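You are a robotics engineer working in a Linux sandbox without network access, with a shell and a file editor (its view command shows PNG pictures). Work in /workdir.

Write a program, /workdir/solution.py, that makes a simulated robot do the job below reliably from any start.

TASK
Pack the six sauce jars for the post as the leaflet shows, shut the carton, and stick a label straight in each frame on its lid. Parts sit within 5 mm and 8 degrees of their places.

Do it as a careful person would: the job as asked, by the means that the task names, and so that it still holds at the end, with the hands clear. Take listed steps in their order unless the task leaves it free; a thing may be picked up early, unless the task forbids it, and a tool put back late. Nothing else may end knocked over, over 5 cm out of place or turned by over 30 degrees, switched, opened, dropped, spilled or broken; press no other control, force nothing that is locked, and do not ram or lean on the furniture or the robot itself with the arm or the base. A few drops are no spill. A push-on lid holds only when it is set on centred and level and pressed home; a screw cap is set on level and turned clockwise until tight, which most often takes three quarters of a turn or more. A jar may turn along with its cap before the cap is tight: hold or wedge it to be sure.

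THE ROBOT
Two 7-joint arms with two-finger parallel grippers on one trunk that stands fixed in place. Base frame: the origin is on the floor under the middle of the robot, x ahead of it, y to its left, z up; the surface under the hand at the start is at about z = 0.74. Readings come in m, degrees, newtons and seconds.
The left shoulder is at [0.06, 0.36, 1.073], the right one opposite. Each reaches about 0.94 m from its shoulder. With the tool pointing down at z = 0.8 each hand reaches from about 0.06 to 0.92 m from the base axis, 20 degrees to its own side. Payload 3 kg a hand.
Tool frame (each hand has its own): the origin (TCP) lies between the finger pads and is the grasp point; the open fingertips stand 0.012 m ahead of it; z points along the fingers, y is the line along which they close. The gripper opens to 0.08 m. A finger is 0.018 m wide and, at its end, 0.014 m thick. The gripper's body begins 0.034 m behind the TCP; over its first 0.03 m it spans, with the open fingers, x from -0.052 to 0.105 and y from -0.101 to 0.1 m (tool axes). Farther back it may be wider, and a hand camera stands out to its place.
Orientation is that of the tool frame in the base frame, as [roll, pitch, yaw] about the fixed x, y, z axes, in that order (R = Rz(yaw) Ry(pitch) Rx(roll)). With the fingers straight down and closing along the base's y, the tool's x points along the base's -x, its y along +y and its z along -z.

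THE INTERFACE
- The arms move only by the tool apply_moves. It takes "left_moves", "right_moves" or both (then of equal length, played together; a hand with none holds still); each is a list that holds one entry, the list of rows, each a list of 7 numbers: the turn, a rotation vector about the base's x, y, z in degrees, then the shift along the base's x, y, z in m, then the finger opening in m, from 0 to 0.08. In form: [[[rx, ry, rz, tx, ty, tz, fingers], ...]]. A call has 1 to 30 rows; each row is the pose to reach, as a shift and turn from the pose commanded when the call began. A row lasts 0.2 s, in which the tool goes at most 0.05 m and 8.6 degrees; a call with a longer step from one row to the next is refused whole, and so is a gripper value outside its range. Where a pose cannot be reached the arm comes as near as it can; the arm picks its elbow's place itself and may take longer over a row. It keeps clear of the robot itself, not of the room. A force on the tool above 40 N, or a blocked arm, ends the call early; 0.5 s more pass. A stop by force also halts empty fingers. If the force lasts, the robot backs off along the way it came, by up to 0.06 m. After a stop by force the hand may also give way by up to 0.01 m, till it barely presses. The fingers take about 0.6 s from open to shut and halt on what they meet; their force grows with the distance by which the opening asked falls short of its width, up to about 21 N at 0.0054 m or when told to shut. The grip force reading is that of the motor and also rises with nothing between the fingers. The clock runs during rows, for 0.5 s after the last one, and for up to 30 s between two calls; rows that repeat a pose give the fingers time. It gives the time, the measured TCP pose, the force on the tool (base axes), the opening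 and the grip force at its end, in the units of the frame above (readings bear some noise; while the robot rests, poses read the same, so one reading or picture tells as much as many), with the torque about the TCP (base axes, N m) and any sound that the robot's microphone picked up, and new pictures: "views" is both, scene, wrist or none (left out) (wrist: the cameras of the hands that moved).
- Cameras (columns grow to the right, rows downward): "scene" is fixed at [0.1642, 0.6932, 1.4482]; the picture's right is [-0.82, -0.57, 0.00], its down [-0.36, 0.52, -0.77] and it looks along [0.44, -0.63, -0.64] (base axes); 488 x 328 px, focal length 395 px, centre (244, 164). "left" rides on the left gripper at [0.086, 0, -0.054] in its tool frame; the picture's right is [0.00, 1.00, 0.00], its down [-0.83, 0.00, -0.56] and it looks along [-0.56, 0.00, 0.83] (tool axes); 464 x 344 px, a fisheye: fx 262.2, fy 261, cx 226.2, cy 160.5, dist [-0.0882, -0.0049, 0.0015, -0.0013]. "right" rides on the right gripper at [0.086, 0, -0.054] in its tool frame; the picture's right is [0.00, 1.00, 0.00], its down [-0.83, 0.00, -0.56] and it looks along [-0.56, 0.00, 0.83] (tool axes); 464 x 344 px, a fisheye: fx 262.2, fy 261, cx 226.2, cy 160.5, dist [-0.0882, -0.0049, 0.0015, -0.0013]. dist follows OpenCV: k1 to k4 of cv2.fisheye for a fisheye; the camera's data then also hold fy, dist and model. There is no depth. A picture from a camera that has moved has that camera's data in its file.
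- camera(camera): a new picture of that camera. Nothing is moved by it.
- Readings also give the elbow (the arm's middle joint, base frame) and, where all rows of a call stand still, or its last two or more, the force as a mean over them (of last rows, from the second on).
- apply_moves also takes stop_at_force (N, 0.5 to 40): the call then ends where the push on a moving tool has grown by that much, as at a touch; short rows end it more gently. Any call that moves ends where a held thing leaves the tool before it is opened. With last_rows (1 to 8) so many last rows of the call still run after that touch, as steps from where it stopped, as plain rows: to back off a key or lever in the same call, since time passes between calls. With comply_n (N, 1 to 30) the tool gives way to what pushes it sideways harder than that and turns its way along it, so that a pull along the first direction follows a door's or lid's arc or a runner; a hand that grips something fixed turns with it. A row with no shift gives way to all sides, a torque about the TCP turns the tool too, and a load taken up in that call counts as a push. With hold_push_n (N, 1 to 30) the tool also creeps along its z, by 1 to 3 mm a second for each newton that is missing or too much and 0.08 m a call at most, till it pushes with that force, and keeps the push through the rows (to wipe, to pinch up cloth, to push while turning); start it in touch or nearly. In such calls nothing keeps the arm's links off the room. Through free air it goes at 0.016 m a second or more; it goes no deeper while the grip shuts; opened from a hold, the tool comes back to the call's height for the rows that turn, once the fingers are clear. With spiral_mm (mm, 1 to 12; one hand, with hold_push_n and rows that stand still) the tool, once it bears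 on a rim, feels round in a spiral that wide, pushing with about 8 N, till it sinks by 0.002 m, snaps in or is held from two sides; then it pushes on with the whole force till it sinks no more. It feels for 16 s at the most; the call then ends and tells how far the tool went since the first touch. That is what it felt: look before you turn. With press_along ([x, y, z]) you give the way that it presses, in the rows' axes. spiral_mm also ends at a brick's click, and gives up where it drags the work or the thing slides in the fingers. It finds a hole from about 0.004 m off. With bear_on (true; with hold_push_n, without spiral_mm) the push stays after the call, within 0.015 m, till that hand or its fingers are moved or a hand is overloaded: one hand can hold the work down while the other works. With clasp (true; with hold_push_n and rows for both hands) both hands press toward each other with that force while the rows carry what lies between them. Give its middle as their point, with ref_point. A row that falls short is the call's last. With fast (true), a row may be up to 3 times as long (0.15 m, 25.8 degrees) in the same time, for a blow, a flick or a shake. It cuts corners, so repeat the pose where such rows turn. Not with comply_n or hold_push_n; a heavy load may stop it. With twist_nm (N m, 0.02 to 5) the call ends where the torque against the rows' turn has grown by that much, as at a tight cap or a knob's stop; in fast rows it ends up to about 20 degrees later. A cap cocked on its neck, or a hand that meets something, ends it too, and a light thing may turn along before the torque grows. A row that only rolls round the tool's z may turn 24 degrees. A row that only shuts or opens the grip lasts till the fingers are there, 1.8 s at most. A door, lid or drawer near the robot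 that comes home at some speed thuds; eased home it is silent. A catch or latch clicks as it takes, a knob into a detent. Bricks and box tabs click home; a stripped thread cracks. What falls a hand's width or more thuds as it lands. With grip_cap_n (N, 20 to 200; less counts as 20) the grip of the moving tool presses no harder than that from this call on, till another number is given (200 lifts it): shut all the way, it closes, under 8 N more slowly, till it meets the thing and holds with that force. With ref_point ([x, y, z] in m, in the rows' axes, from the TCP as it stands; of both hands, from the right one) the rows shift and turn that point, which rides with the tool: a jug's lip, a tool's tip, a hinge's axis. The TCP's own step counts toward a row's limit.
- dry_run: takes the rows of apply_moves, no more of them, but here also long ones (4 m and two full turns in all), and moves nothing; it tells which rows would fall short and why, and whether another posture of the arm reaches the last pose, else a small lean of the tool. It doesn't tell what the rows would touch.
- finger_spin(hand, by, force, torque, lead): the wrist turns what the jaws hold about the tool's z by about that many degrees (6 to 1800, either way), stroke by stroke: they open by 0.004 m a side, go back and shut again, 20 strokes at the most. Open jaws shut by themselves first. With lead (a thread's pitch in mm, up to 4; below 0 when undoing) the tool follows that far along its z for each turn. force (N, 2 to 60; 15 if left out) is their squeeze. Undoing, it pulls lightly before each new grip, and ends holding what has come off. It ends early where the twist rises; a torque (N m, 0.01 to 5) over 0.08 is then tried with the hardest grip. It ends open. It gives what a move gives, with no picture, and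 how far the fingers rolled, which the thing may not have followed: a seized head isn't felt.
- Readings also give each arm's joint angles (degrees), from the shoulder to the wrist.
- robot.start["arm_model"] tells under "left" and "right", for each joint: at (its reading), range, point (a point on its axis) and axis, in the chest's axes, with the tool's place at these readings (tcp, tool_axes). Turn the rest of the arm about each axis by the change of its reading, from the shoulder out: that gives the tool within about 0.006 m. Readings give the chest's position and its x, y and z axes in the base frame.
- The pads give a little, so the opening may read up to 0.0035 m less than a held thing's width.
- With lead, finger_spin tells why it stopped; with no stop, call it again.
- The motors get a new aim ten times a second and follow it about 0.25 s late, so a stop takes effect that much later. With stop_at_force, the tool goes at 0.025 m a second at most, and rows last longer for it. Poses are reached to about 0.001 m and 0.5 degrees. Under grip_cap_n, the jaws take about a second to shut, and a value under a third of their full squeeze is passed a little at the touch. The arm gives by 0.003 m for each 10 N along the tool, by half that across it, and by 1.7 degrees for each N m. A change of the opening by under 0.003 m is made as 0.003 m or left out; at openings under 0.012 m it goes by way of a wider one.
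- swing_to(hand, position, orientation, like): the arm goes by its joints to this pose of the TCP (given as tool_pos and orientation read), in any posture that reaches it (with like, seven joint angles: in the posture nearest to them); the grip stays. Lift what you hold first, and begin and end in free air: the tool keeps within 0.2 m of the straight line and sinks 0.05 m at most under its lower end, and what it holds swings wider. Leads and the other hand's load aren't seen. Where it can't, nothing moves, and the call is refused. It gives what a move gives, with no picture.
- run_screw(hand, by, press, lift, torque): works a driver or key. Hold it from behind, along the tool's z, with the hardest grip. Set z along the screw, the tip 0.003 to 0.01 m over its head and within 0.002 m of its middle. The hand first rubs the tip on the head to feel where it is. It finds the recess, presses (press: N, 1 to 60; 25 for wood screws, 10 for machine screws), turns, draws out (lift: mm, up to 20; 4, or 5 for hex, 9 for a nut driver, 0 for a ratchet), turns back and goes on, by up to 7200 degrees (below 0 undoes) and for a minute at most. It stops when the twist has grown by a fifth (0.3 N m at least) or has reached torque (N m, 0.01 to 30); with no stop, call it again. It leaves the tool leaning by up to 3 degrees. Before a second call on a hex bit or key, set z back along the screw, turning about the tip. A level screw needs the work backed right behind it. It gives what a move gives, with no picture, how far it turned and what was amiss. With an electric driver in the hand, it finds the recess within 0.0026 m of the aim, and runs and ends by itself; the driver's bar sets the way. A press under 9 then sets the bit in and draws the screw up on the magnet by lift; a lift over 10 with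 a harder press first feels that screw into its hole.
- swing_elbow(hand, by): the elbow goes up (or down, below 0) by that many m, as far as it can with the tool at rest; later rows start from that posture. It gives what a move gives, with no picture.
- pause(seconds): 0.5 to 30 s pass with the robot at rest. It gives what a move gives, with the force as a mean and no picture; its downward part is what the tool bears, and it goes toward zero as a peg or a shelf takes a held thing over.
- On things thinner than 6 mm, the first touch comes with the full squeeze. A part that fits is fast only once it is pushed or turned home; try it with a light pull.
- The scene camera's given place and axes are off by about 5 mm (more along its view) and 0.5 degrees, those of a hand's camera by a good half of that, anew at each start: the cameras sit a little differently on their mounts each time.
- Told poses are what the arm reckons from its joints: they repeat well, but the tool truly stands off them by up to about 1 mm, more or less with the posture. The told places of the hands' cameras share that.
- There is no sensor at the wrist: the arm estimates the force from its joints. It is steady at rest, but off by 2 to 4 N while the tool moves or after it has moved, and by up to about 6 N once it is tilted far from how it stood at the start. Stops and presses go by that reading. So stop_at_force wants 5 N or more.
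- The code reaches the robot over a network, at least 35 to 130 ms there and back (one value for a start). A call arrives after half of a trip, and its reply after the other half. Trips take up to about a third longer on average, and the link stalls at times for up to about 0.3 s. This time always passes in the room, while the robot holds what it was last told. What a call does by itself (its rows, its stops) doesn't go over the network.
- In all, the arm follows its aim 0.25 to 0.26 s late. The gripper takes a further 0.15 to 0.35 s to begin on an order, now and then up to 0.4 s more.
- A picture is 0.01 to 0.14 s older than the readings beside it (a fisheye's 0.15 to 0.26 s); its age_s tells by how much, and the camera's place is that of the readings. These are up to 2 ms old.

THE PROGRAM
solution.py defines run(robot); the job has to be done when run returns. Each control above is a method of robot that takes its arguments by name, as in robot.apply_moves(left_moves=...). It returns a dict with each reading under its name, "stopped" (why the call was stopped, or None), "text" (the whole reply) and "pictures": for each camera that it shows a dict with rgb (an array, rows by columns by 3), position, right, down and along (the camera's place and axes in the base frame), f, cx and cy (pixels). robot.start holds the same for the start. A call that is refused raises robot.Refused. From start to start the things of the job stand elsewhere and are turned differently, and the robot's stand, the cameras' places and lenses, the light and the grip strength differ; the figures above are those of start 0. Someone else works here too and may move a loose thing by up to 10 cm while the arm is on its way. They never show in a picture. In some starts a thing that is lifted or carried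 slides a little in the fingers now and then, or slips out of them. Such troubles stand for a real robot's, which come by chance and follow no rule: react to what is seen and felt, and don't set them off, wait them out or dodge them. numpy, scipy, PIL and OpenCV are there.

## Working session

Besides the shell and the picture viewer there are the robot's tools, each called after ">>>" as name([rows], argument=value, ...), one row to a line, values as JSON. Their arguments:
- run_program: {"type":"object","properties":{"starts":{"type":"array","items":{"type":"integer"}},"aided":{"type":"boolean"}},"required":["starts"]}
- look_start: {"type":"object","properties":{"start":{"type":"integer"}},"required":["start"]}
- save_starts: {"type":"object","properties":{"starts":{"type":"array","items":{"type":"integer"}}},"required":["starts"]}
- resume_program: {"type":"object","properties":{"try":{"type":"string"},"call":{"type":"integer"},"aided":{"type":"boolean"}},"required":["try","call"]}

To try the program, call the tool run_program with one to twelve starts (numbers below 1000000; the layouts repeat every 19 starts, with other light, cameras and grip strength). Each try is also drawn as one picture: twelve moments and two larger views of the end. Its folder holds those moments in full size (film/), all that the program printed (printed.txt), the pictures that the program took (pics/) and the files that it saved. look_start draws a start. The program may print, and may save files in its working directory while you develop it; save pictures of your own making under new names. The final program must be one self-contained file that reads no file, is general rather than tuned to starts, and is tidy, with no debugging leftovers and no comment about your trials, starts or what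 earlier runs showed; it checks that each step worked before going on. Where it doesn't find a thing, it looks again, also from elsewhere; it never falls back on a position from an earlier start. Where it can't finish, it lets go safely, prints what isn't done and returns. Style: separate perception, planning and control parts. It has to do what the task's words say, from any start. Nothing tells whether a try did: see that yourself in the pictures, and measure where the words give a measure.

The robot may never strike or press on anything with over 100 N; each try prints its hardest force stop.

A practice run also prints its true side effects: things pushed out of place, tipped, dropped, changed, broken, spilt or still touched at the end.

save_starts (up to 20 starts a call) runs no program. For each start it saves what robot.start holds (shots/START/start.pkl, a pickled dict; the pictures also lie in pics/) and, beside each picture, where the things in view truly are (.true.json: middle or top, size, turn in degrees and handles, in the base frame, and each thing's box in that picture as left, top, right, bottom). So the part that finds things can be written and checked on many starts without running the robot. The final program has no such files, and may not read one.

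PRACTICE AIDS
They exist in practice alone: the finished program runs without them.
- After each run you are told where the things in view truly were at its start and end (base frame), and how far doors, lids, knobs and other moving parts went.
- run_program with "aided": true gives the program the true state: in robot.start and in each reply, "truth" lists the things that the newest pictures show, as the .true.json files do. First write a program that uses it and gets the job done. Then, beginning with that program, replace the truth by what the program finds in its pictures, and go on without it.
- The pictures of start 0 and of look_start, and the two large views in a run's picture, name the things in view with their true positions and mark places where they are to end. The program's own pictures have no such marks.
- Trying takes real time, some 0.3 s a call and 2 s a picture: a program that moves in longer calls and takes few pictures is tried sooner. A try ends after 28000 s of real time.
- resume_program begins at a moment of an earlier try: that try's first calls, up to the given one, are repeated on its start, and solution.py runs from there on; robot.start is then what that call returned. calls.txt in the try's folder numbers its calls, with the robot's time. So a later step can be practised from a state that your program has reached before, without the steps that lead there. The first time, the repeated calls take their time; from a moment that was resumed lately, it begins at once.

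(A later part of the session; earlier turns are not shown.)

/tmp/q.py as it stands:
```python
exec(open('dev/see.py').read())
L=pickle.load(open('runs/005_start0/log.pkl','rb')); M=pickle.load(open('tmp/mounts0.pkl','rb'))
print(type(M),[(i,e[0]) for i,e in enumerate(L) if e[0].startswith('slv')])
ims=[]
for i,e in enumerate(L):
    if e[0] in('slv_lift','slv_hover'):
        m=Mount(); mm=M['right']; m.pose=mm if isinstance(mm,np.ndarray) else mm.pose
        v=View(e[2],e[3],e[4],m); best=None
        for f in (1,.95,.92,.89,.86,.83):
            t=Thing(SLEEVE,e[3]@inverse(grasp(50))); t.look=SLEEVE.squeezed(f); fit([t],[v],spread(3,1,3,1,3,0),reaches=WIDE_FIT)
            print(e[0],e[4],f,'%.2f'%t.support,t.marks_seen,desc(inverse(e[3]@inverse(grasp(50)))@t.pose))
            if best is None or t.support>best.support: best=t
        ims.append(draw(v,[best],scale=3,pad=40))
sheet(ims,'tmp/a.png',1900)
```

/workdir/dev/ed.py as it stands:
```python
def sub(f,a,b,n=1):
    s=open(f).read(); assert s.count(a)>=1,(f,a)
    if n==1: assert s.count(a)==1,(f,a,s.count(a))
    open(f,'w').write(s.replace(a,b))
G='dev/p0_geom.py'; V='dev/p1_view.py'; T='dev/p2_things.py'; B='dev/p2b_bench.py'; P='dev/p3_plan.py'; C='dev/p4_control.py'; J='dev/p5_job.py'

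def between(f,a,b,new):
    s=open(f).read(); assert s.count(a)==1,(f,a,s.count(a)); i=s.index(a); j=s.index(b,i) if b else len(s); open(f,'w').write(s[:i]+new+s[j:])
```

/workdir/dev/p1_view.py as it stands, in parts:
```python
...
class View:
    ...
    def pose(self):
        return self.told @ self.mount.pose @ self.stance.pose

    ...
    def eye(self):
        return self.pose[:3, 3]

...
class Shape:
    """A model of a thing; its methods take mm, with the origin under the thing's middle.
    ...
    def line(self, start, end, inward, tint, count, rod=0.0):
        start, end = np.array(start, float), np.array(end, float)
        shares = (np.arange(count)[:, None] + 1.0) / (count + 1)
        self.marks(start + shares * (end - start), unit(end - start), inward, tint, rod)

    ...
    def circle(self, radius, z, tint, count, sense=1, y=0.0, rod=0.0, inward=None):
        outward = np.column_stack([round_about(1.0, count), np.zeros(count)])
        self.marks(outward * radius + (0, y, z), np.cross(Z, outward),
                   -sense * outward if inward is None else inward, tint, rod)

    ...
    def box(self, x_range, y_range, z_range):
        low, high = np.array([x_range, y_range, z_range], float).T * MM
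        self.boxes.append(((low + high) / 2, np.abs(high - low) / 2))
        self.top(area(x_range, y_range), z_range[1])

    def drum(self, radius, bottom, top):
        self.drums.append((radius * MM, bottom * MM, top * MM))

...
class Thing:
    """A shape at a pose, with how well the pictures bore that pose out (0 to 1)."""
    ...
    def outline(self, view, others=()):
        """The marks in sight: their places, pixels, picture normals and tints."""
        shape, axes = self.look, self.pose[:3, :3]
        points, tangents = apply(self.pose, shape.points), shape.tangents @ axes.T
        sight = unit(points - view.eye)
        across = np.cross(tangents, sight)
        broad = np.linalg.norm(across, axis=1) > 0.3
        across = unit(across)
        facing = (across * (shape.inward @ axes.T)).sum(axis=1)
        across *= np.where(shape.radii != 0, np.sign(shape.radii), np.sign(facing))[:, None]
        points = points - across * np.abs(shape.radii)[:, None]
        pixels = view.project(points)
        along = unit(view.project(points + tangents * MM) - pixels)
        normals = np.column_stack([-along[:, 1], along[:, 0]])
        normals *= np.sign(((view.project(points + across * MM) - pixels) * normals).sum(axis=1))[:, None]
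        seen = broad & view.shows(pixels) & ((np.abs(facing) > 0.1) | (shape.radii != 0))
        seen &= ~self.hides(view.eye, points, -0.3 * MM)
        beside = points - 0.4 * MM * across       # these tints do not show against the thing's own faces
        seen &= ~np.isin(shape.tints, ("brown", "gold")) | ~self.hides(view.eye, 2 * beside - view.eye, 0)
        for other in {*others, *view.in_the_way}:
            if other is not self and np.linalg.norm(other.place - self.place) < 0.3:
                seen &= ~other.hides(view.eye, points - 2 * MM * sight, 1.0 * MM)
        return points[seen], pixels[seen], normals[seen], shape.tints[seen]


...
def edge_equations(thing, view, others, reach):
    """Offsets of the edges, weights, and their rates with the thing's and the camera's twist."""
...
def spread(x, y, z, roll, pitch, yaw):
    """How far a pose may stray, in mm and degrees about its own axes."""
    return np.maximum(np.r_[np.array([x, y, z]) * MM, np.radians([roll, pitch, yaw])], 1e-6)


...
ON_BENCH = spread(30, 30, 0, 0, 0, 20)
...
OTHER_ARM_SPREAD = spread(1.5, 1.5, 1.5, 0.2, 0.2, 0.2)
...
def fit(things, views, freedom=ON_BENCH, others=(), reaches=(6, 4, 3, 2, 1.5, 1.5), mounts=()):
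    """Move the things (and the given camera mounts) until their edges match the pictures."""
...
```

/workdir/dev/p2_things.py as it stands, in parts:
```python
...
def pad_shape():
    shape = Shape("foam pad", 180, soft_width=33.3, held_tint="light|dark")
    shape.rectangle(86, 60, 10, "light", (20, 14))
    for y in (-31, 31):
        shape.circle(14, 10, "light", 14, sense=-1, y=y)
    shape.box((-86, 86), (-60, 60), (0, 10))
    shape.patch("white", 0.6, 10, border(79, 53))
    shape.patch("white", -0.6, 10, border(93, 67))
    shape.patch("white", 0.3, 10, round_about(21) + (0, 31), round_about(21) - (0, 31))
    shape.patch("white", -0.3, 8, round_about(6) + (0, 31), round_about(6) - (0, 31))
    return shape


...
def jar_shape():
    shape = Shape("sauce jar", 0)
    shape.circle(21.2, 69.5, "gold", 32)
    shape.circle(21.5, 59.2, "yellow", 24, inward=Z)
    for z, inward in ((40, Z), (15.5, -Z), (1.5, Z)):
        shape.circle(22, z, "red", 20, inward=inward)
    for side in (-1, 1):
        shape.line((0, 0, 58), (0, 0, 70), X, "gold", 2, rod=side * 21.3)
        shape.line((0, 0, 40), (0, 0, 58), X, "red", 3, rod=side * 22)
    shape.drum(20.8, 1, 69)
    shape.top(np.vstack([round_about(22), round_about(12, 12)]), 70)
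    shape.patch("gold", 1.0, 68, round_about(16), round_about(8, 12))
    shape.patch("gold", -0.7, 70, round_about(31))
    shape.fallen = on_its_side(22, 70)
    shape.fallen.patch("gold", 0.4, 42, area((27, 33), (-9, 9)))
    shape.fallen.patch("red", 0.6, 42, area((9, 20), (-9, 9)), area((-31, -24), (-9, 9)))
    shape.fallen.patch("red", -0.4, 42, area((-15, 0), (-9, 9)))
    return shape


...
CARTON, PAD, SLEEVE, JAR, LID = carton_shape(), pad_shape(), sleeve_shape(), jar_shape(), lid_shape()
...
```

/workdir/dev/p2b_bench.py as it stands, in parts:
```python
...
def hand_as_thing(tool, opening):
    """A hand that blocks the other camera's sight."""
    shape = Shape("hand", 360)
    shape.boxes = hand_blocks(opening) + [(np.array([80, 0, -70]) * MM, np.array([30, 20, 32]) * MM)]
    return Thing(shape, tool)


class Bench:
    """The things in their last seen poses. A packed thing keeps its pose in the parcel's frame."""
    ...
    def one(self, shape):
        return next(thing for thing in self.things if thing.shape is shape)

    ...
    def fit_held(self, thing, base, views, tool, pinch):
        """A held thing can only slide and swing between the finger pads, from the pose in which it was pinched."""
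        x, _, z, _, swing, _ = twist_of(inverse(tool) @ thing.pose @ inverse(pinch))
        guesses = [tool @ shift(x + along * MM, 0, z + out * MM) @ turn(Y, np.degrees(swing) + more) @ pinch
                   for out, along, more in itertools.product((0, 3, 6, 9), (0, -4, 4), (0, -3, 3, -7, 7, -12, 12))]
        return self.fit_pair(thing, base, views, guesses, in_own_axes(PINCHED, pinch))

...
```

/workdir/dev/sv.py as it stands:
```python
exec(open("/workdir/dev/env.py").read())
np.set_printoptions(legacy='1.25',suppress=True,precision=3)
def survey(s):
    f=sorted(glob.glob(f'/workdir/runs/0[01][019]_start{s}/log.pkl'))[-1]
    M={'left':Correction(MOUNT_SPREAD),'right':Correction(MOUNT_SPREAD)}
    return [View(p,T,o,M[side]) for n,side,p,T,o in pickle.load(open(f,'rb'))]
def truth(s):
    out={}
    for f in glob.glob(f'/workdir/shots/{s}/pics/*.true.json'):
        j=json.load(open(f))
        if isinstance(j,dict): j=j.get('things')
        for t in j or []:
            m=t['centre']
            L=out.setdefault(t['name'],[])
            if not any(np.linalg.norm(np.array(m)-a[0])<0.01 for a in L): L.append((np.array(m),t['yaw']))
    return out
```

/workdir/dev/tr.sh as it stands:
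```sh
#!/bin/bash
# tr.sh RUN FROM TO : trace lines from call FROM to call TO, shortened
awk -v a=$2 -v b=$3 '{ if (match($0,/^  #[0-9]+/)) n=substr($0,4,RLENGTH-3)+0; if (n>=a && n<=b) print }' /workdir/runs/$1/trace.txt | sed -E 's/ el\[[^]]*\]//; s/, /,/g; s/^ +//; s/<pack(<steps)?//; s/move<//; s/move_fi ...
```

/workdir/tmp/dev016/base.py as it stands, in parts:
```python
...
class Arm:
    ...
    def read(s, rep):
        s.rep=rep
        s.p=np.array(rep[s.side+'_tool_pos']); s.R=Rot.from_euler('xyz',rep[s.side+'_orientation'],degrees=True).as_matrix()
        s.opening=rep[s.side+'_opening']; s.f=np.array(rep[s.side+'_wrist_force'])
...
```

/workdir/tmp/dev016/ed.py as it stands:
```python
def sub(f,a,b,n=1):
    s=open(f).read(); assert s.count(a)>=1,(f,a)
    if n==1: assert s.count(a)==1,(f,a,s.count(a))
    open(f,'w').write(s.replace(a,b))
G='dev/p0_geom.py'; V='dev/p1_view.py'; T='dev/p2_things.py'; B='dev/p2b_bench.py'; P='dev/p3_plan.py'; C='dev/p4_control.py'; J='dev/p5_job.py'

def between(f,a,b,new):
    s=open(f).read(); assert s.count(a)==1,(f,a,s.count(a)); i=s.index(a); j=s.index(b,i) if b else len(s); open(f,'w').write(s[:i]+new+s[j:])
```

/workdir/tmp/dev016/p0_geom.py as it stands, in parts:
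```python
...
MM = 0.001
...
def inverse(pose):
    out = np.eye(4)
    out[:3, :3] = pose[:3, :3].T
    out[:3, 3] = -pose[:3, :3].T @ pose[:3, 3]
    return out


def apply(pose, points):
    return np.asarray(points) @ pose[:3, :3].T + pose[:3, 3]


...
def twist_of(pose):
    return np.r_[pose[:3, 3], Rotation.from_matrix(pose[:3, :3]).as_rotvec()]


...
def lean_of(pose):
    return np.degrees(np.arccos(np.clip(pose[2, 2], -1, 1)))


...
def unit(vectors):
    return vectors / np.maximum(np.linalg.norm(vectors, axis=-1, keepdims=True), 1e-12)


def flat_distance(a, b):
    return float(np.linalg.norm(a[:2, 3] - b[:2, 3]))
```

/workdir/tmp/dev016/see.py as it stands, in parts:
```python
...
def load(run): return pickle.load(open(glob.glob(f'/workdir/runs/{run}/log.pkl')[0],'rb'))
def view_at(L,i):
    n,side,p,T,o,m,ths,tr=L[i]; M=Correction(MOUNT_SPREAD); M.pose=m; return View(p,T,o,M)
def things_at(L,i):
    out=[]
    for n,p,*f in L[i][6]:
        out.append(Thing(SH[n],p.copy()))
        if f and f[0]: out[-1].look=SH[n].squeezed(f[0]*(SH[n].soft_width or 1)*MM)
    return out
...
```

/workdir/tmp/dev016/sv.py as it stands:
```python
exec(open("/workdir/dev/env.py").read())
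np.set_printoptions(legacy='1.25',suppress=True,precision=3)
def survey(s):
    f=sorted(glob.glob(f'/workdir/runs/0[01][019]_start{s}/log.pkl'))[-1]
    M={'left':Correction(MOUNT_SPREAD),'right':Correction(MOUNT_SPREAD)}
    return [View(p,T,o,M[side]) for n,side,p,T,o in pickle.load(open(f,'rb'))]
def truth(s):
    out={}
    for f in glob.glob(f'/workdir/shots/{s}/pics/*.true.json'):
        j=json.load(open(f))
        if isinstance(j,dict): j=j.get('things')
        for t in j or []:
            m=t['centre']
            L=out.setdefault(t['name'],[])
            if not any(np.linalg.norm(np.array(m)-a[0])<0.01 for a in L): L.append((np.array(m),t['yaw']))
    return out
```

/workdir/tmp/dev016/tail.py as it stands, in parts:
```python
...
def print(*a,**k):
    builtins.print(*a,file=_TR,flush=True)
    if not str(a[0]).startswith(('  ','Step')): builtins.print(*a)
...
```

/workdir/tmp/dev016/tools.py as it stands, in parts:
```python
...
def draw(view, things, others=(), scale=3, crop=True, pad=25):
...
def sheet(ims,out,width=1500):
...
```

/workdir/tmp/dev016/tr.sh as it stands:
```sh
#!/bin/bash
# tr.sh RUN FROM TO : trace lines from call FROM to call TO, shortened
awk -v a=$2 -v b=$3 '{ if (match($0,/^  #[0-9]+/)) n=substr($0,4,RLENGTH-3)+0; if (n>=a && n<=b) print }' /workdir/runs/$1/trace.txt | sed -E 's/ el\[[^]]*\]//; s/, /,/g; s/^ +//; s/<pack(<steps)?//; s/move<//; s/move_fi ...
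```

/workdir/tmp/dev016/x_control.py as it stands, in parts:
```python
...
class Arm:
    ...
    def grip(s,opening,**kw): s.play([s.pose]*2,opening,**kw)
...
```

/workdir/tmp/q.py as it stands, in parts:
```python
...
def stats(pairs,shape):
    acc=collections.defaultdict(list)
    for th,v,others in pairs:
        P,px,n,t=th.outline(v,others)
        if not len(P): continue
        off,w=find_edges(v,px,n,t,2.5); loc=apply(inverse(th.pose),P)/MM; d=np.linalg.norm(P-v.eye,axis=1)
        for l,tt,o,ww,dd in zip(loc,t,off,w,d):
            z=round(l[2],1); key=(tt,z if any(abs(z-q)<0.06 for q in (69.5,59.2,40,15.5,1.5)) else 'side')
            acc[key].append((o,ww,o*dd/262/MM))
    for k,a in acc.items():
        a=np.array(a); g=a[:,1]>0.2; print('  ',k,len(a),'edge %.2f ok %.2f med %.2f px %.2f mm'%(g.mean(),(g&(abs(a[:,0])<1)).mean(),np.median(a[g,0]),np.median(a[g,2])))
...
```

```bash
cd /workdir; python3 - <<'EOF'
exec(open('dev/ed.py').read())
sub(T,'((40, Z), (15.5, -Z), (1.5, Z))','((40, Z), (16, -Z), (1.8, Z))')
sub(T,'''    shape.drum(20.8, 1, 69)
''','''    shape.drum(22.1, 1, 56)
    shape.drum(21.2, 56, 69)
''')
sub(V,'''        sight = unit(points - view.eye)
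        across = np.cross(tangents, sight)
        broad = np.linalg.norm(across, axis=1) > 0.3
        across = unit(across)
''','''        sight = unit(points - view.eye)
        across = np.cross(tangents, points - view.eye)
        miss = np.maximum(np.linalg.norm(across, axis=1), 1e-9)         # by which each edge passes the eye
        broad = (miss > 0.3 * np.linalg.norm(points - view.eye, axis=1)) & (miss > 1.2 * np.abs(shape.radii))
        across = unit(across)
''')
sub(V,'''        points = points - across * np.abs(shape.radii)[:, None]
''','''        points = points - across * (miss * np.tan(np.arcsin(np.minimum(np.abs(shape.radii) / miss, 0.9))))[:, None]
''')
EOF
sed -i 's/40,15.5,1.5/40,16,1.8/' tmp/q.py; python3 tmp/q.py
cat > dev/t10.py <<'EOF'
# offline: in-hand fits on logged pictures
import sys,time
only=sys.argv[1].split(','); runs=sys.argv[2:]; sys.argv=['x']
exec(open('dev/see.py').read())
def true_of(tr,thing):
    name={'carton':'jar carton','lid':'carton lid'}.get(thing.shape.name,thing.shape.name)
    mid=apply(thing.pose,[0,0,{'lid':0.051}.get(thing.shape.name,thing.shape.tops[:,2].max()/2)])
    c=[t for t in tr or [] if t['name']==name]
    if not c: return np.zeros(3)*np.nan,0
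    t=min(c,key=lambda t:np.linalg.norm(np.array(t['centre'])-mid))
    return (np.array(t['centre'])-mid)@thing.pose[:3,:3]*1000,t['tilt']
for run in runs:
    L=load(run); key=None; n=0
    for i,(nm,side,p,T,o,m,ths,tr) in enumerate(L):
        held=[k for k,th in enumerate(ths) if len(th)>2 and th[2]]
        if not held: key=None
        if nm.startswith('watch') or not held: continue
        b=Bench(); b.things=things_at(L,i); part=b.things[held[0]]
        if not any(w in part.shape.name for w in only): continue
        if key!=held[0]: key=held[0]; pinch=inverse(T)@part.pose; grip=pinch; n=0
        n+=1
        if n>3: continue
        views=[view_at(L,i)]
        if i+1<len(L) and L[i+1][0].startswith('watch'):
            w=view_at(L,i+1); w.stance.freedom=OTHER_ARM_SPREAD; w.in_the_way=[hand_as_thing(T,o)]; views.append(w)
        part.pose=T@grip; t0=time.process_time()
        base=b.one(LID) if 'label' in part.shape.name else min([t for t in b.things if t.shape is SLEEVE],key=lambda t:flat_distance(t.pose,part.pose)) if part.shape is JAR else b.one(CARTON)
        ok=b.fit_held(part,base,views,T,pinch); grip=inverse(T)@part.pose
        e,tilt=true_of(tr,part); tw=twist_of(grip@inverse(pinch))
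        print(run[4:],i,part.shape.name[:7],ok,f'{part.support:.2f}/{part.marks_seen} c{base.support:.2f}','slide',np.round(tw[:3]*1000,1),np.round(np.degrees(tw[3:]),1),'err',np.round(e,1),'tilt %.1f vs %d'%(lean_of(part.pose),tilt),'%.1fs'%(time.process_time()-t0))
EOF
python3 dev/t10.py jar,label 016_start13 016_start1 016_start7 | tr -s ' '
```

```text
far
   ('gold', 69.5) 1820 edge 1.00 ok 0.87 med 0.45 px 0.76 mm
   ('yellow', 59.2) 1129 edge 0.88 ok 0.66 med 0.17 px 0.27 mm
   ('red', 40.0) 898 edge 0.98 ok 0.82 med 0.21 px 0.38 mm
   ('red', 16.0) 834 edge 0.57 ok 0.41 med -0.57 px -1.05 mm
   ('red', 1.8) 794 edge 0.98 ok 0.79 med 0.51 px 0.92 mm
   ('gold', 'side') 376 edge 1.00 ok 0.85 med 0.51 px 0.79 mm
   ('red', 'side') 583 edge 1.00 ok 0.93 med 0.10 px 0.17 mm
near
   ('gold', 69.5) 684 edge 1.00 ok 0.99 med 0.30 px 0.15 mm
   ('yellow', 59.2) 321 edge 0.93 ok 0.91 med 0.11 px 0.05 mm
   ('red', 40.0) 218 edge 0.98 ok 0.84 med -0.31 px -0.16 mm
   ('red', 16.0) 213 edge 0.78 ok 0.69 med -0.30 px -0.19 mm
   ('red', 1.8) 209 edge 0.99 ok 0.89 med 0.09 px 0.05 mm
   ('gold', 'side') 132 edge 1.00 ok 0.68 med 0.89 px 0.42 mm
   ('red', 'side') 198 edge 0.92 ok 0.80 med -0.10 px -0.05 mm
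[0.85, 0.9, 0.95, 0.89, 0.92, 0.92, 0.83, 0.92, 0.95, 0.93, 0.83, 0.89, 0.8, 0.85, 0.93, 0.9, 0.94, 0.9, 0.93, 0.87, 0.9, 0.78, 0.84, 0.81, 0.84, 0.85, 0.92, 0.93, 0.93, 0.85, 0.92, 0.85, 0.86]
start13 76 sauce j True 0.95/39 c0.85 slide [-0.3 0.2 0.1] [ 0.1 0.3 -0. ] err [-1.4 0.8 0.4] tilt 0.6 vs 0 0.0s
start13 77 sauce j True 0.95/39 c0.73 slide [-0.2 0.1 0.3] [ 0. 0.4 -0. ] err [-1.1 0.3 0.5] tilt 0.1 vs 0 0.0s
start13 81 sauce j True 0.92/38 c0.88 slide [ 0.5 0. -0.4] [ 0. -0.2 -0. ] err [-1.5 -0.4 -0.6] tilt 0.2 vs 0 0.0s
start13 82 sauce j True 1.00/39 c0.74 slide [0.3 0. 0.2] [-0. -0. -0.] err [-1.2 -0. -0.2] tilt 0.1 vs 0 0.0s
start13 86 sauce j True 0.77/39 c0.78 slide [-0.6 -0.1 2.7] [-0.1 0.5 0. ] err [-1. 0.8 0.4] tilt 0.3 vs 0 0.1s
start13 87 sauce j True 0.71/38 c0.70 slide [-0.8 -0.3 2.7] [-0.1 0.6 0. ] err [-0.9 0.6 0.8] tilt 0.5 vs 0 0.1s
start13 88 sauce j True 0.71/38 c0.75 slide [-0.9 -0.3 2.6] [-0. 0.5 0. ] err [-1. 0.9 0.6] tilt 0.5 vs 0 0.1s
start1 81 sauce j True 0.90/39 c0.88 slide [ 1.2 0.4 -0.4] [ 0.2 -0.1 0. ] err [ 0.8 -0.9 -0.4] tilt 0.2 vs 1 0.0s
start1 82 sauce j True 0.97/39 c0.83 slide [ 1.1 0.5 -0.3] [0.3 0.2 0. ] err [ 0.1 -0.4 0.1] tilt 0.6 vs 1 0.0s
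start1 86 sauce j True 0.92/39 c0.92 slide [-0.3 0.5 -0.3] [ 0.2 0.2 -0. ] err [-1. -0.6 -0.6] tilt 0.2 vs 0 0.0s
start1 87 sauce j True 0.97/39 c0.73 slide [-0.3 0.6 -0. ] [ 0.2 0.2 -0. ] err [-0.6 -0.5 0.7] tilt 0.4 vs 1 0.0s
start1 91 sauce j True 0.95/39 c0.93 slide [-0.4 0.5 0.5] [ 0.2 0.4 -0. ] err [ 0. -0.8 0.1] tilt 0.4 vs 0 0.0s
start1 92 sauce j True 0.95/39 c0.72 slide [-0.7 0.6 0.4] [ 0.2 0.6 -0. ] err [-0.3 -0.6 0.6] tilt 0.1 vs 0 0.0s
start1 96 sauce j True 0.97/39 c0.85 slide [-0.2 0.2 0.6] [ 0.1 0.2 -0. ] err [ 46.1 -43.7 -84.8] tilt 0.3 vs 0 0.0s
start1 97 sauce j True 0.97/39 c0.79 slide [0.3 0.4 0.6] [ 0.1 0.3 -0. ] err [ 45.4 -42.8 -53.7] tilt 0.3 vs 0 0.0s
start1 101 sauce j True 0.97/37 c0.74 slide [0.3 0. 0.2] [-0. -1.1 -0. ] err [ 41.2 -42.3 -87.1] tilt 1.5 vs 0 0.0s
start1 102 sauce j True 0.97/36 c0.81 slide [ 0.2 -0.1 0.4] [-0. -1.1 -0. ] err [ 42.6 -42.4 -54.2] tilt 0.9 vs 0 0.0s
start1 106 sauce j True 0.79/39 c0.80 slide [-0.3 0.6 0.4] [0.3 0.1 0. ] err [-0.9 -1.4 0.4] tilt 0.3 vs 1 0.1s
start1 107 sauce j True 0.95/39 c0.71 slide [ 0.2 0.7 -0.2] [ 0.3 0.1 -0. ] err [-0.1 -0.9 -0.4] tilt 1.5 vs 2 0.0s
start1 111 sauce j True 0.75/44 c0.87 slide [ 0.9 0.3 -0.1] [ 0.1 -0.2 -0.1] err [ 0.8 -0.2 -0.2] tilt 0.3 vs 0 0.1s
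start1 112 sauce j True 0.93/40 c0.87 slide [-3.4 0.4 6. ] [ 0.2 4.6 -0.1] err [-3.5 -0.8 3. ] tilt 4.5 vs 0 0.1s
start1 123 address True 0.93/44 c0.72 slide [0.1 0.1 4.6] [ 0. -1.4 0.1] err [nan nan nan] tilt 65.0 vs 0 0.1s
start1 128 fragile True 1.00/45 c0.73 slide [ 1. 0. -0.1] [ 0. -0.6 -0. ] err [nan nan nan] tilt 65.2 vs 0 0.1s
start7 76 sauce j True 1.00/39 c0.84 slide [-1. 0.1 -0.6] [ 0.1 0. -0. ] err [ 0.4 -0.3 -0.6] tilt 0.1 vs 0 0.0s
start7 77 sauce j True 1.00/39 c0.55 slide [-0.7 0.3 -0.6] [ 0.1 0. -0. ] err [ 0.4 -0.1 0.2] tilt 0.3 vs 0 0.0s
start7 81 sauce j True 0.97/39 c0.83 slide [-0.1 0.4 -1.1] [ 0.2 -0.7 -0. ] err [-0.1 -0.6 -0.3] tilt 1.0 vs 1 0.0s
start7 82 sauce j True 1.00/39 c0.80 slide [-0.1 0.3 -0.8] [ 0.1 -0.8 0. ] err [-0.1 -0.2 -0.2] tilt 0.3 vs 0 0.0s
start7 86 sauce j True 1.00/39 c0.87 slide [ 0.6 -0.1 -0. ] [-0. -0. 0.] err [-0.1 0.6 -0.5] tilt 0.4 vs 0 0.0s
start7 87 sauce j True 0.90/39 c0.81 slide [ 0.5 -0.3 -0.3] [-0.1 0. -0. ] err [-0.1 0.6 -0.5] tilt 0.5 vs 1 0.0s
start7 91 sauce j True 0.77/39 c0.80 slide [-0.9 0.1 0.9] [-0. 0.7 0. ] err [-0.7 -0.2 0.6] tilt 0.5 vs 0 0.1s
start7 92 sauce j True 0.82/39 c0.76 slide [-0.9 0. 0.9] [-0. 0.5 0. ] err [-0.6 0.4 1.3] tilt 0.3 vs 0 0.1s
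start7 93 sauce j True 0.77/39 c0.79 slide [-1.5 0.1 1.1] [-0. 0.8 0. ] err [-1.2 0.1 0.9] tilt 0.1 vs 1 0.1s
start7 99 sauce j True 0.97/39 c0.90 slide [ 0.7 0.4 -0.6] [ 0.1 0. -0. ] err [-0.8 -0. 0.8] tilt 0.2 vs 0 0.0s
start7 100 sauce j True 1.00/39 c0.79 slide [ 0.6 0.4 -0.4] [ 0.2 -0.1 -0. ] err [-0.4 -0.1 1. ] tilt 0.5 vs 1 0.0s
start7 104 sauce j True 1.00/39 c0.85 slide [ 0.7 -0.1 -0.3] [-0. 0.2 0. ] err [ 0.5 0.7 -0.4] tilt 0.1 vs 0 0.0s
start7 105 sauce j True 0.92/39 c0.73 slide [ 0.2 -0. -0.1] [-0. 0.3 0. ] err [ 0. 0.4 -0.5] tilt 0.0 vs 0 0.0s
start7 109 sauce j True 1.00/39 c0.76 slide [ 1. -0.1 0. ] [-0.1 0.3 -0. ] err [ 47.5 45. -85.2] tilt 0.5 vs 0 0.0s
start7 110 sauce j True 1.00/39 c0.76 slide [0.8 0. 0.3] [-0.1 0.4 0. ] err [ 45.2 44. -53.2] tilt 0.1 vs 0 0.0s
start7 114 sauce j True 0.97/39 c0.86 slide [ 0.4 -0.2 0. ] [-0.1 -0. 0. ] err [0.5 0.2 0.2] tilt 0.2 vs 0 0.0s
start7 115 sauce j True 0.97/39 c0.88 slide [ 0.3 0. -0.2] [-0. 0. -0.] err [0.2 0.1 0.2] tilt 0.1 vs 0 0.0s
start7 128 address True 0.90/39 c0.75 slide [-2.2 -0. 2.6] [ 0.1 1.2 -0.2] err [nan nan nan] tilt 65.2 vs 0 0.1s
start7 133 fragile True 0.92/39 c0.82 slide [-0.4 -0. 1.9] [ 0.1 0.2 -0. ] err [nan nan nan] tilt 65.3 vs 0 0.1s
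```

```bash
cd /workdir; python3 - <<'EOF'
exec(open('dev/ed.py').read())
sub(T,'''    for z, inward in ((40, Z), (16, -Z), (1.8, Z)):
        shape.circle(22, z, "red", 20, inward=inward)
''','''    for z in (40, 1.8):
        shape.circle(22, z, "red", 24, inward=Z)
''')
EOF
cat > tmp/q.py <<'EOF'
exec(open('dev/see.py').read())
def crop(run,i,nxt=1,box=(130,120,330,300),sc=4):
    L=load(run); v=view_at(L,i); ths=things_at(L,min(i+nxt,len(L)-1))
    im=draw(v,[t for t in ths if t.shape in (JAR,SLEEVE)],ths,scale=sc,crop=False)[::-1,::-1]
    return im[box[1]*sc:box[3]*sc,box[0]*sc:box[2]*sc][::-1,::-1].copy()
sheet([crop('016_start1',i,0,(130,110,330,310),3) for i in (111,112,107)],'tmp/a.png',1900)
EOF
python3 tmp/q.py; dev/tr.sh 016_start1 311 324 170
```

```text
#311 t674.0 r travel<approach n14 [867.1 -310.3 866.4 | 180 24.1 -134.8] e[-0.3,0,-0.2] F[0.1,0.6,0.9] op0.06 gf0.0 
#312 PIC 109 r locate<approach<pick
confirm jar -> True sup 0.79/62 [867.0 -310.0 740.0 | 0 0 0] moved [-0.4 0.3 0 | 0 0 0.0] TRUE-est [0,-1.0,0] yaw 0.0
#313 t676.4 r approach<pick n6 [867.1 -309.8 834.4 | 180 24.1 -134.8] e[0.1,0.2,-0.2] F[0.2,0.8,0.8] op0.06 gf0.0 
#314 PIC 110 r pick<g
confirm jar -> True sup 0.69/62 [866.5 -310.4 740.0 | 0 0 45.0] moved [-0.7 0.1 0 | 0 0 0.0] TRUE-est [0.5,-0.6,0] yaw 0.0
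confirm jar -> True sup 0.74/124 [866.7 -310.2 740.0 | 0 0 45.0] moved [0.3 0 0 | 0 0 0.0] TRUE-est [0.3,-0.8,0] yaw 0.0
#315 t678.9 r pick n9 [866.5 -310.8 806.7 | 180 24.1 -134.8] e[-0.2,-0.6,0.1] F[0.3,0.3,0.4] op0.06 gf0.1 
#316 t680.3 r set_fingers<pick n2 [866.5 -310.8 806.9 | 180 24.1 -134.9] e[-0.1,-0.4,0.3] F[0.2,0,1.2] op0.0429 gf31.7 
#317 t682.2 r pick n7 [866.3 -310.4 826.4 | 180 24.1 -134.8] e[-0.3,0.1,-0.3] F[-0.4,0,-1.7] op0.0429 gf32.6 
#318 t689.2 r travel<carry n30 [598.7 23.0 906.5 | 179.6 24.0 134.7] e[0.3,0.2,-0.1] F[0.5,1.3,-0.7] op0.0429 gf32.1 
#319 t690.1 r travel<carry n2 [598.8 22.9 906.1 | 179.6 24.0 134.2] e[0.4,0.1,-0.5] F[0.5,0.8,-0.4] op0.0429 gf31.6 
#320 PIC 111 r views<locate_under<aim
confirm carton -> True sup 0.89/102 [661.1 -9.0 740.0 | 0 0.0 179.6] moved [0.1 -0.4 0 | 0 0 -0.1] TRUE-est [0.9,-1.0,0] yaw 0.4
fit_pair jar -> True sup 0.66/35 [597.9 24.6 839.4 | 0.3 0.1 -45.6] moved [-1.8 0.1 -0.1 | -0.1 0.1 0] TRUE-est [1.2,-1.4,-0.4] yaw 0.0
fit_pair sleeve -> True sup 0.87/45 [598.3 23.3 754.0 | 0 0.0 134.5] TRUE-est [0.7,-1.3,0] yaw 0.0
misfit jar aim<insert aside 1.4 high 31.4 lean 0.3 [-1.2 0.6 31.4 | 0.3 0.1 -0.1]
#321 t693.3 r aim<insert n10 [599.5 22.2 874.3 | 180 24.1 134.4] e[0.1,0.3,-0.4] F[-0.2,0.3,-0.4] op0.0429 gf32.2 
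#322 PIC 112 r views<locate_under<aim
confirm carton -> True sup 0.87/99 [661.1 -9.2 740.0 | 0 0.0 179.6] moved [0 0.2 0 | 0 0.0 0] TRUE-est [0.9,-0.8,0] yaw 0.4
fit_pair jar -> True sup 0.69/35 [598.1 23.7 807.4 | -0.1 0.1 -45.6] moved [-0.4 0.1 -0.2 | 0 0.2 0] TRUE-est [0.8,-1.7,-0.4] yaw 0.0
fit_pair sleeve -> True sup 0.84/32 [598.3 23.1 754.0 | 0 0.0 134.5] TRUE-est [0.7,-1.1,0] yaw 0.0
misfit jar aim<insert aside 0.7 high -0.6 lean 0.2 [-0.6 0.3 -0.6 | -0.1 0.1 -0.1]
#323 t700.5 r insert n30 [599.7 21.5 820.1 | 180 24.1 134.3] e[0.2,-0.1,0.7] F[0.9,1.4,2.0] op0.0429 gf32.0 
#324 t701.6 r set_fingers<let_go n2 [599.8 21.3 819.2 | 180 24.1 134.3] e[0.3,-0.3,-0.4] F[0.1,0.8,1.5] op0.054 gf0.0 
```

View /workdir/tmp/a.png

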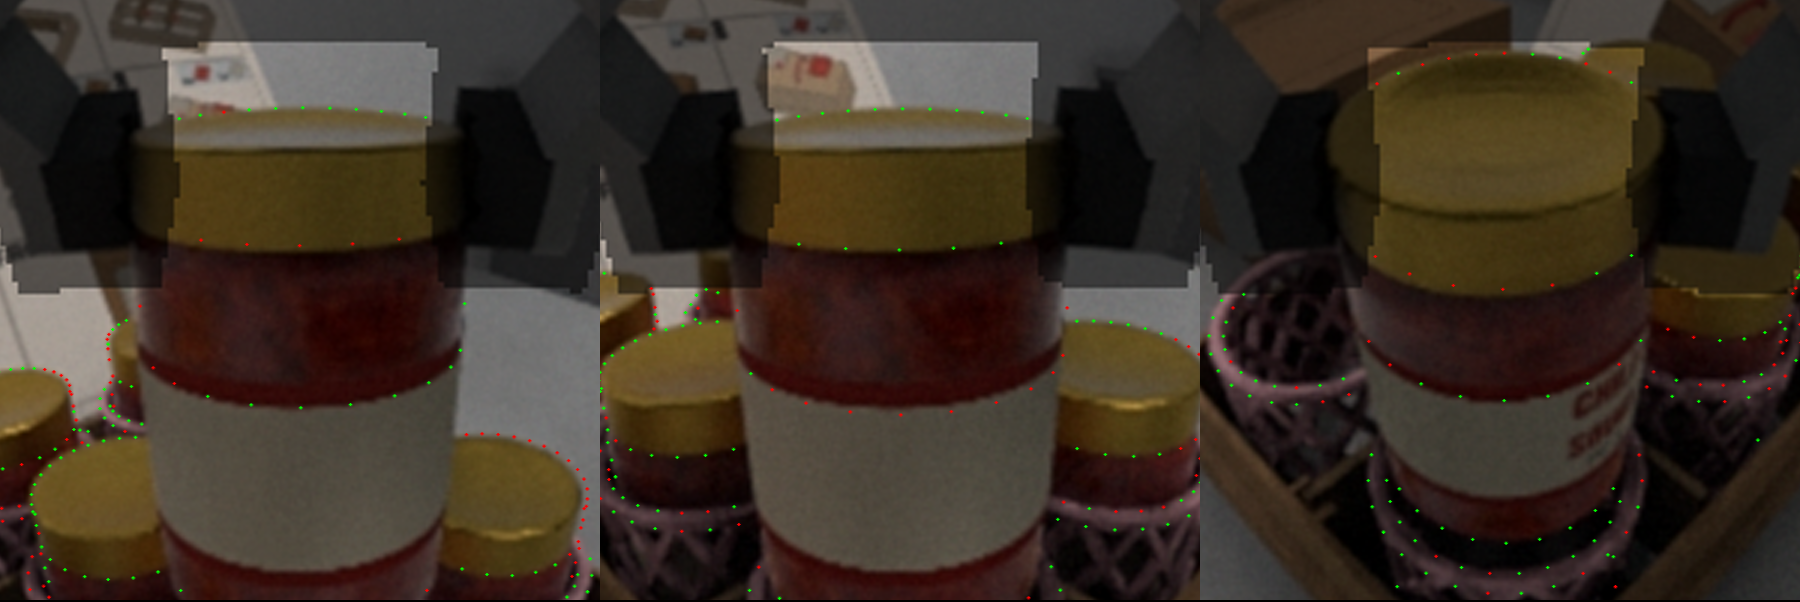

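```bash
cd /workdir; cat > tmp/q.py <<'EOF'
exec(open('dev/see.py').read())
def make(cap_r=21.2,top=69.5,low_r=21.5,low=59.2,band=40.,body=22.,foot=1.8,foot_r=22.,band_r=22.):
    s=Shape('j',0); s.circle(cap_r,top,'gold',32); s.circle(low_r,low,'yellow',24,inward=Z)
    s.circle(band_r,band,'red',24,inward=Z); s.circle(foot_r,foot,'red',24,inward=Z)
    for side in (-1,1):
        s.line((0,0,58),(0,0,70),X,'gold',2,rod=side*cap_r); s.line((0,0,40),(0,0,58),X,'red',4,rod=side*body)
        s.line((0,0,16),(0,0,40),X,'light|dark',5,rod=side*band_r); s.line((0,0,2),(0,0,16),X,'red',2,rod=side*body)
    s.drum(22.1,1,56); s.drum(21.2,56,69); return s
data=[]
for run in ('016_start13','016_start7','016_start1'):
    L=load(run)
    for i,e in enumerate(L):
        ths=things_at(L,i); v=view_at(L,i); v.stance.freedom=spread(0,0,0,0,0,0); t=min([t for t in ths if t.shape is JAR],key=lambda t:flat_distance(t.pose,v.tool))
        if flat_distance(t.pose,v.tool)>0.01: continue
        if e[0].startswith(('pick','locate<app')): data.append([t.pose,v,ON_BENCH+spread(0,0,.5,0,0,0)])
        elif 'aim' in e[0]: data.append([t.pose,v,spread(2,.7,2,.4,1,0)])
P=dict(cap_r=21.2,top=69.5,low_r=21.5,low=59.2,band=40.,body=22.,foot=1.8,foot_r=22.,band_r=22.); names=list(P); P0=dict(P)
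cur=[d[0] for d in data]
for it in range(5):
    s0=make(**P); S=[make(**{**P,k:P[k]+.1}) for k in names]; A=np.eye(len(P))/1.5**2; b=-np.array([P[k]-P0[k] for k in names])/1.5**2; res=[]
    for n,(home,v,fr) in enumerate(data):
        th=Thing(s0,home); fit([th],[v],fr,reaches=(9,6,4,3,2)); 
        pts,px,nn,tt=th.outline(v); off,w,Jt,_=edge_equations(th,v,[],2.5); w=w/(1+(off/1.2)**2); J=[]
        for s in S:
            s=copy.copy(s); t2=Thing(s,th.pose); p2,px2,_,_=t2.outline(v)
            j=np.argmin(np.linalg.norm(p2[None]-pts[:,None],axis=2),axis=1); d=((px2[j]-px)*nn).sum(1)/.1
            d[np.linalg.norm(p2[j]-pts,axis=1)>.3*MM]=0; J.append(d)
        J=np.array(J).T; H=Jt.T@(Jt*w[:,None])+np.diag(fr**-2.); C=J.T@(Jt*w[:,None]); g=Jt.T@(off*w)-twist_of(inverse(home)@th.pose)/fr**2
        A+=J.T@(J*w[:,None])-C@np.linalg.solve(H,C.T); b+=J.T@(off*w)-C@np.linalg.solve(H,g); res.append(th.support)
    for k,d in zip(names,np.linalg.solve(A,b)): P[k]+=d
    print(len(data),{k:round(v,2) for k,v in P.items()},'sup %.2f min %.2f'%(np.mean(res),np.min(res)))
EOF
python3 tmp/q.py
```

```text
Traceback (most recent call last):
  File "/workdir/tmp/q.py", line 13, in <module>
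    ths=things_at(L,i); v=view_at(L,i); v.stance.freedom=spread(0,0,0,0,0,0); t=min([t for t in ths if t.shape is JAR],key=lambda t:flat_distance(t.pose,v.tool))
                                                                                ~~~^^^^^^^^^^^^^^^^^^^^^^^^^^^^^^^^^^^^^^^^^^^^^^^^^^^^^^^^^^^^^^^^^^^^^^^^^^^^^^
ValueError: min() iterable argument is empty
```

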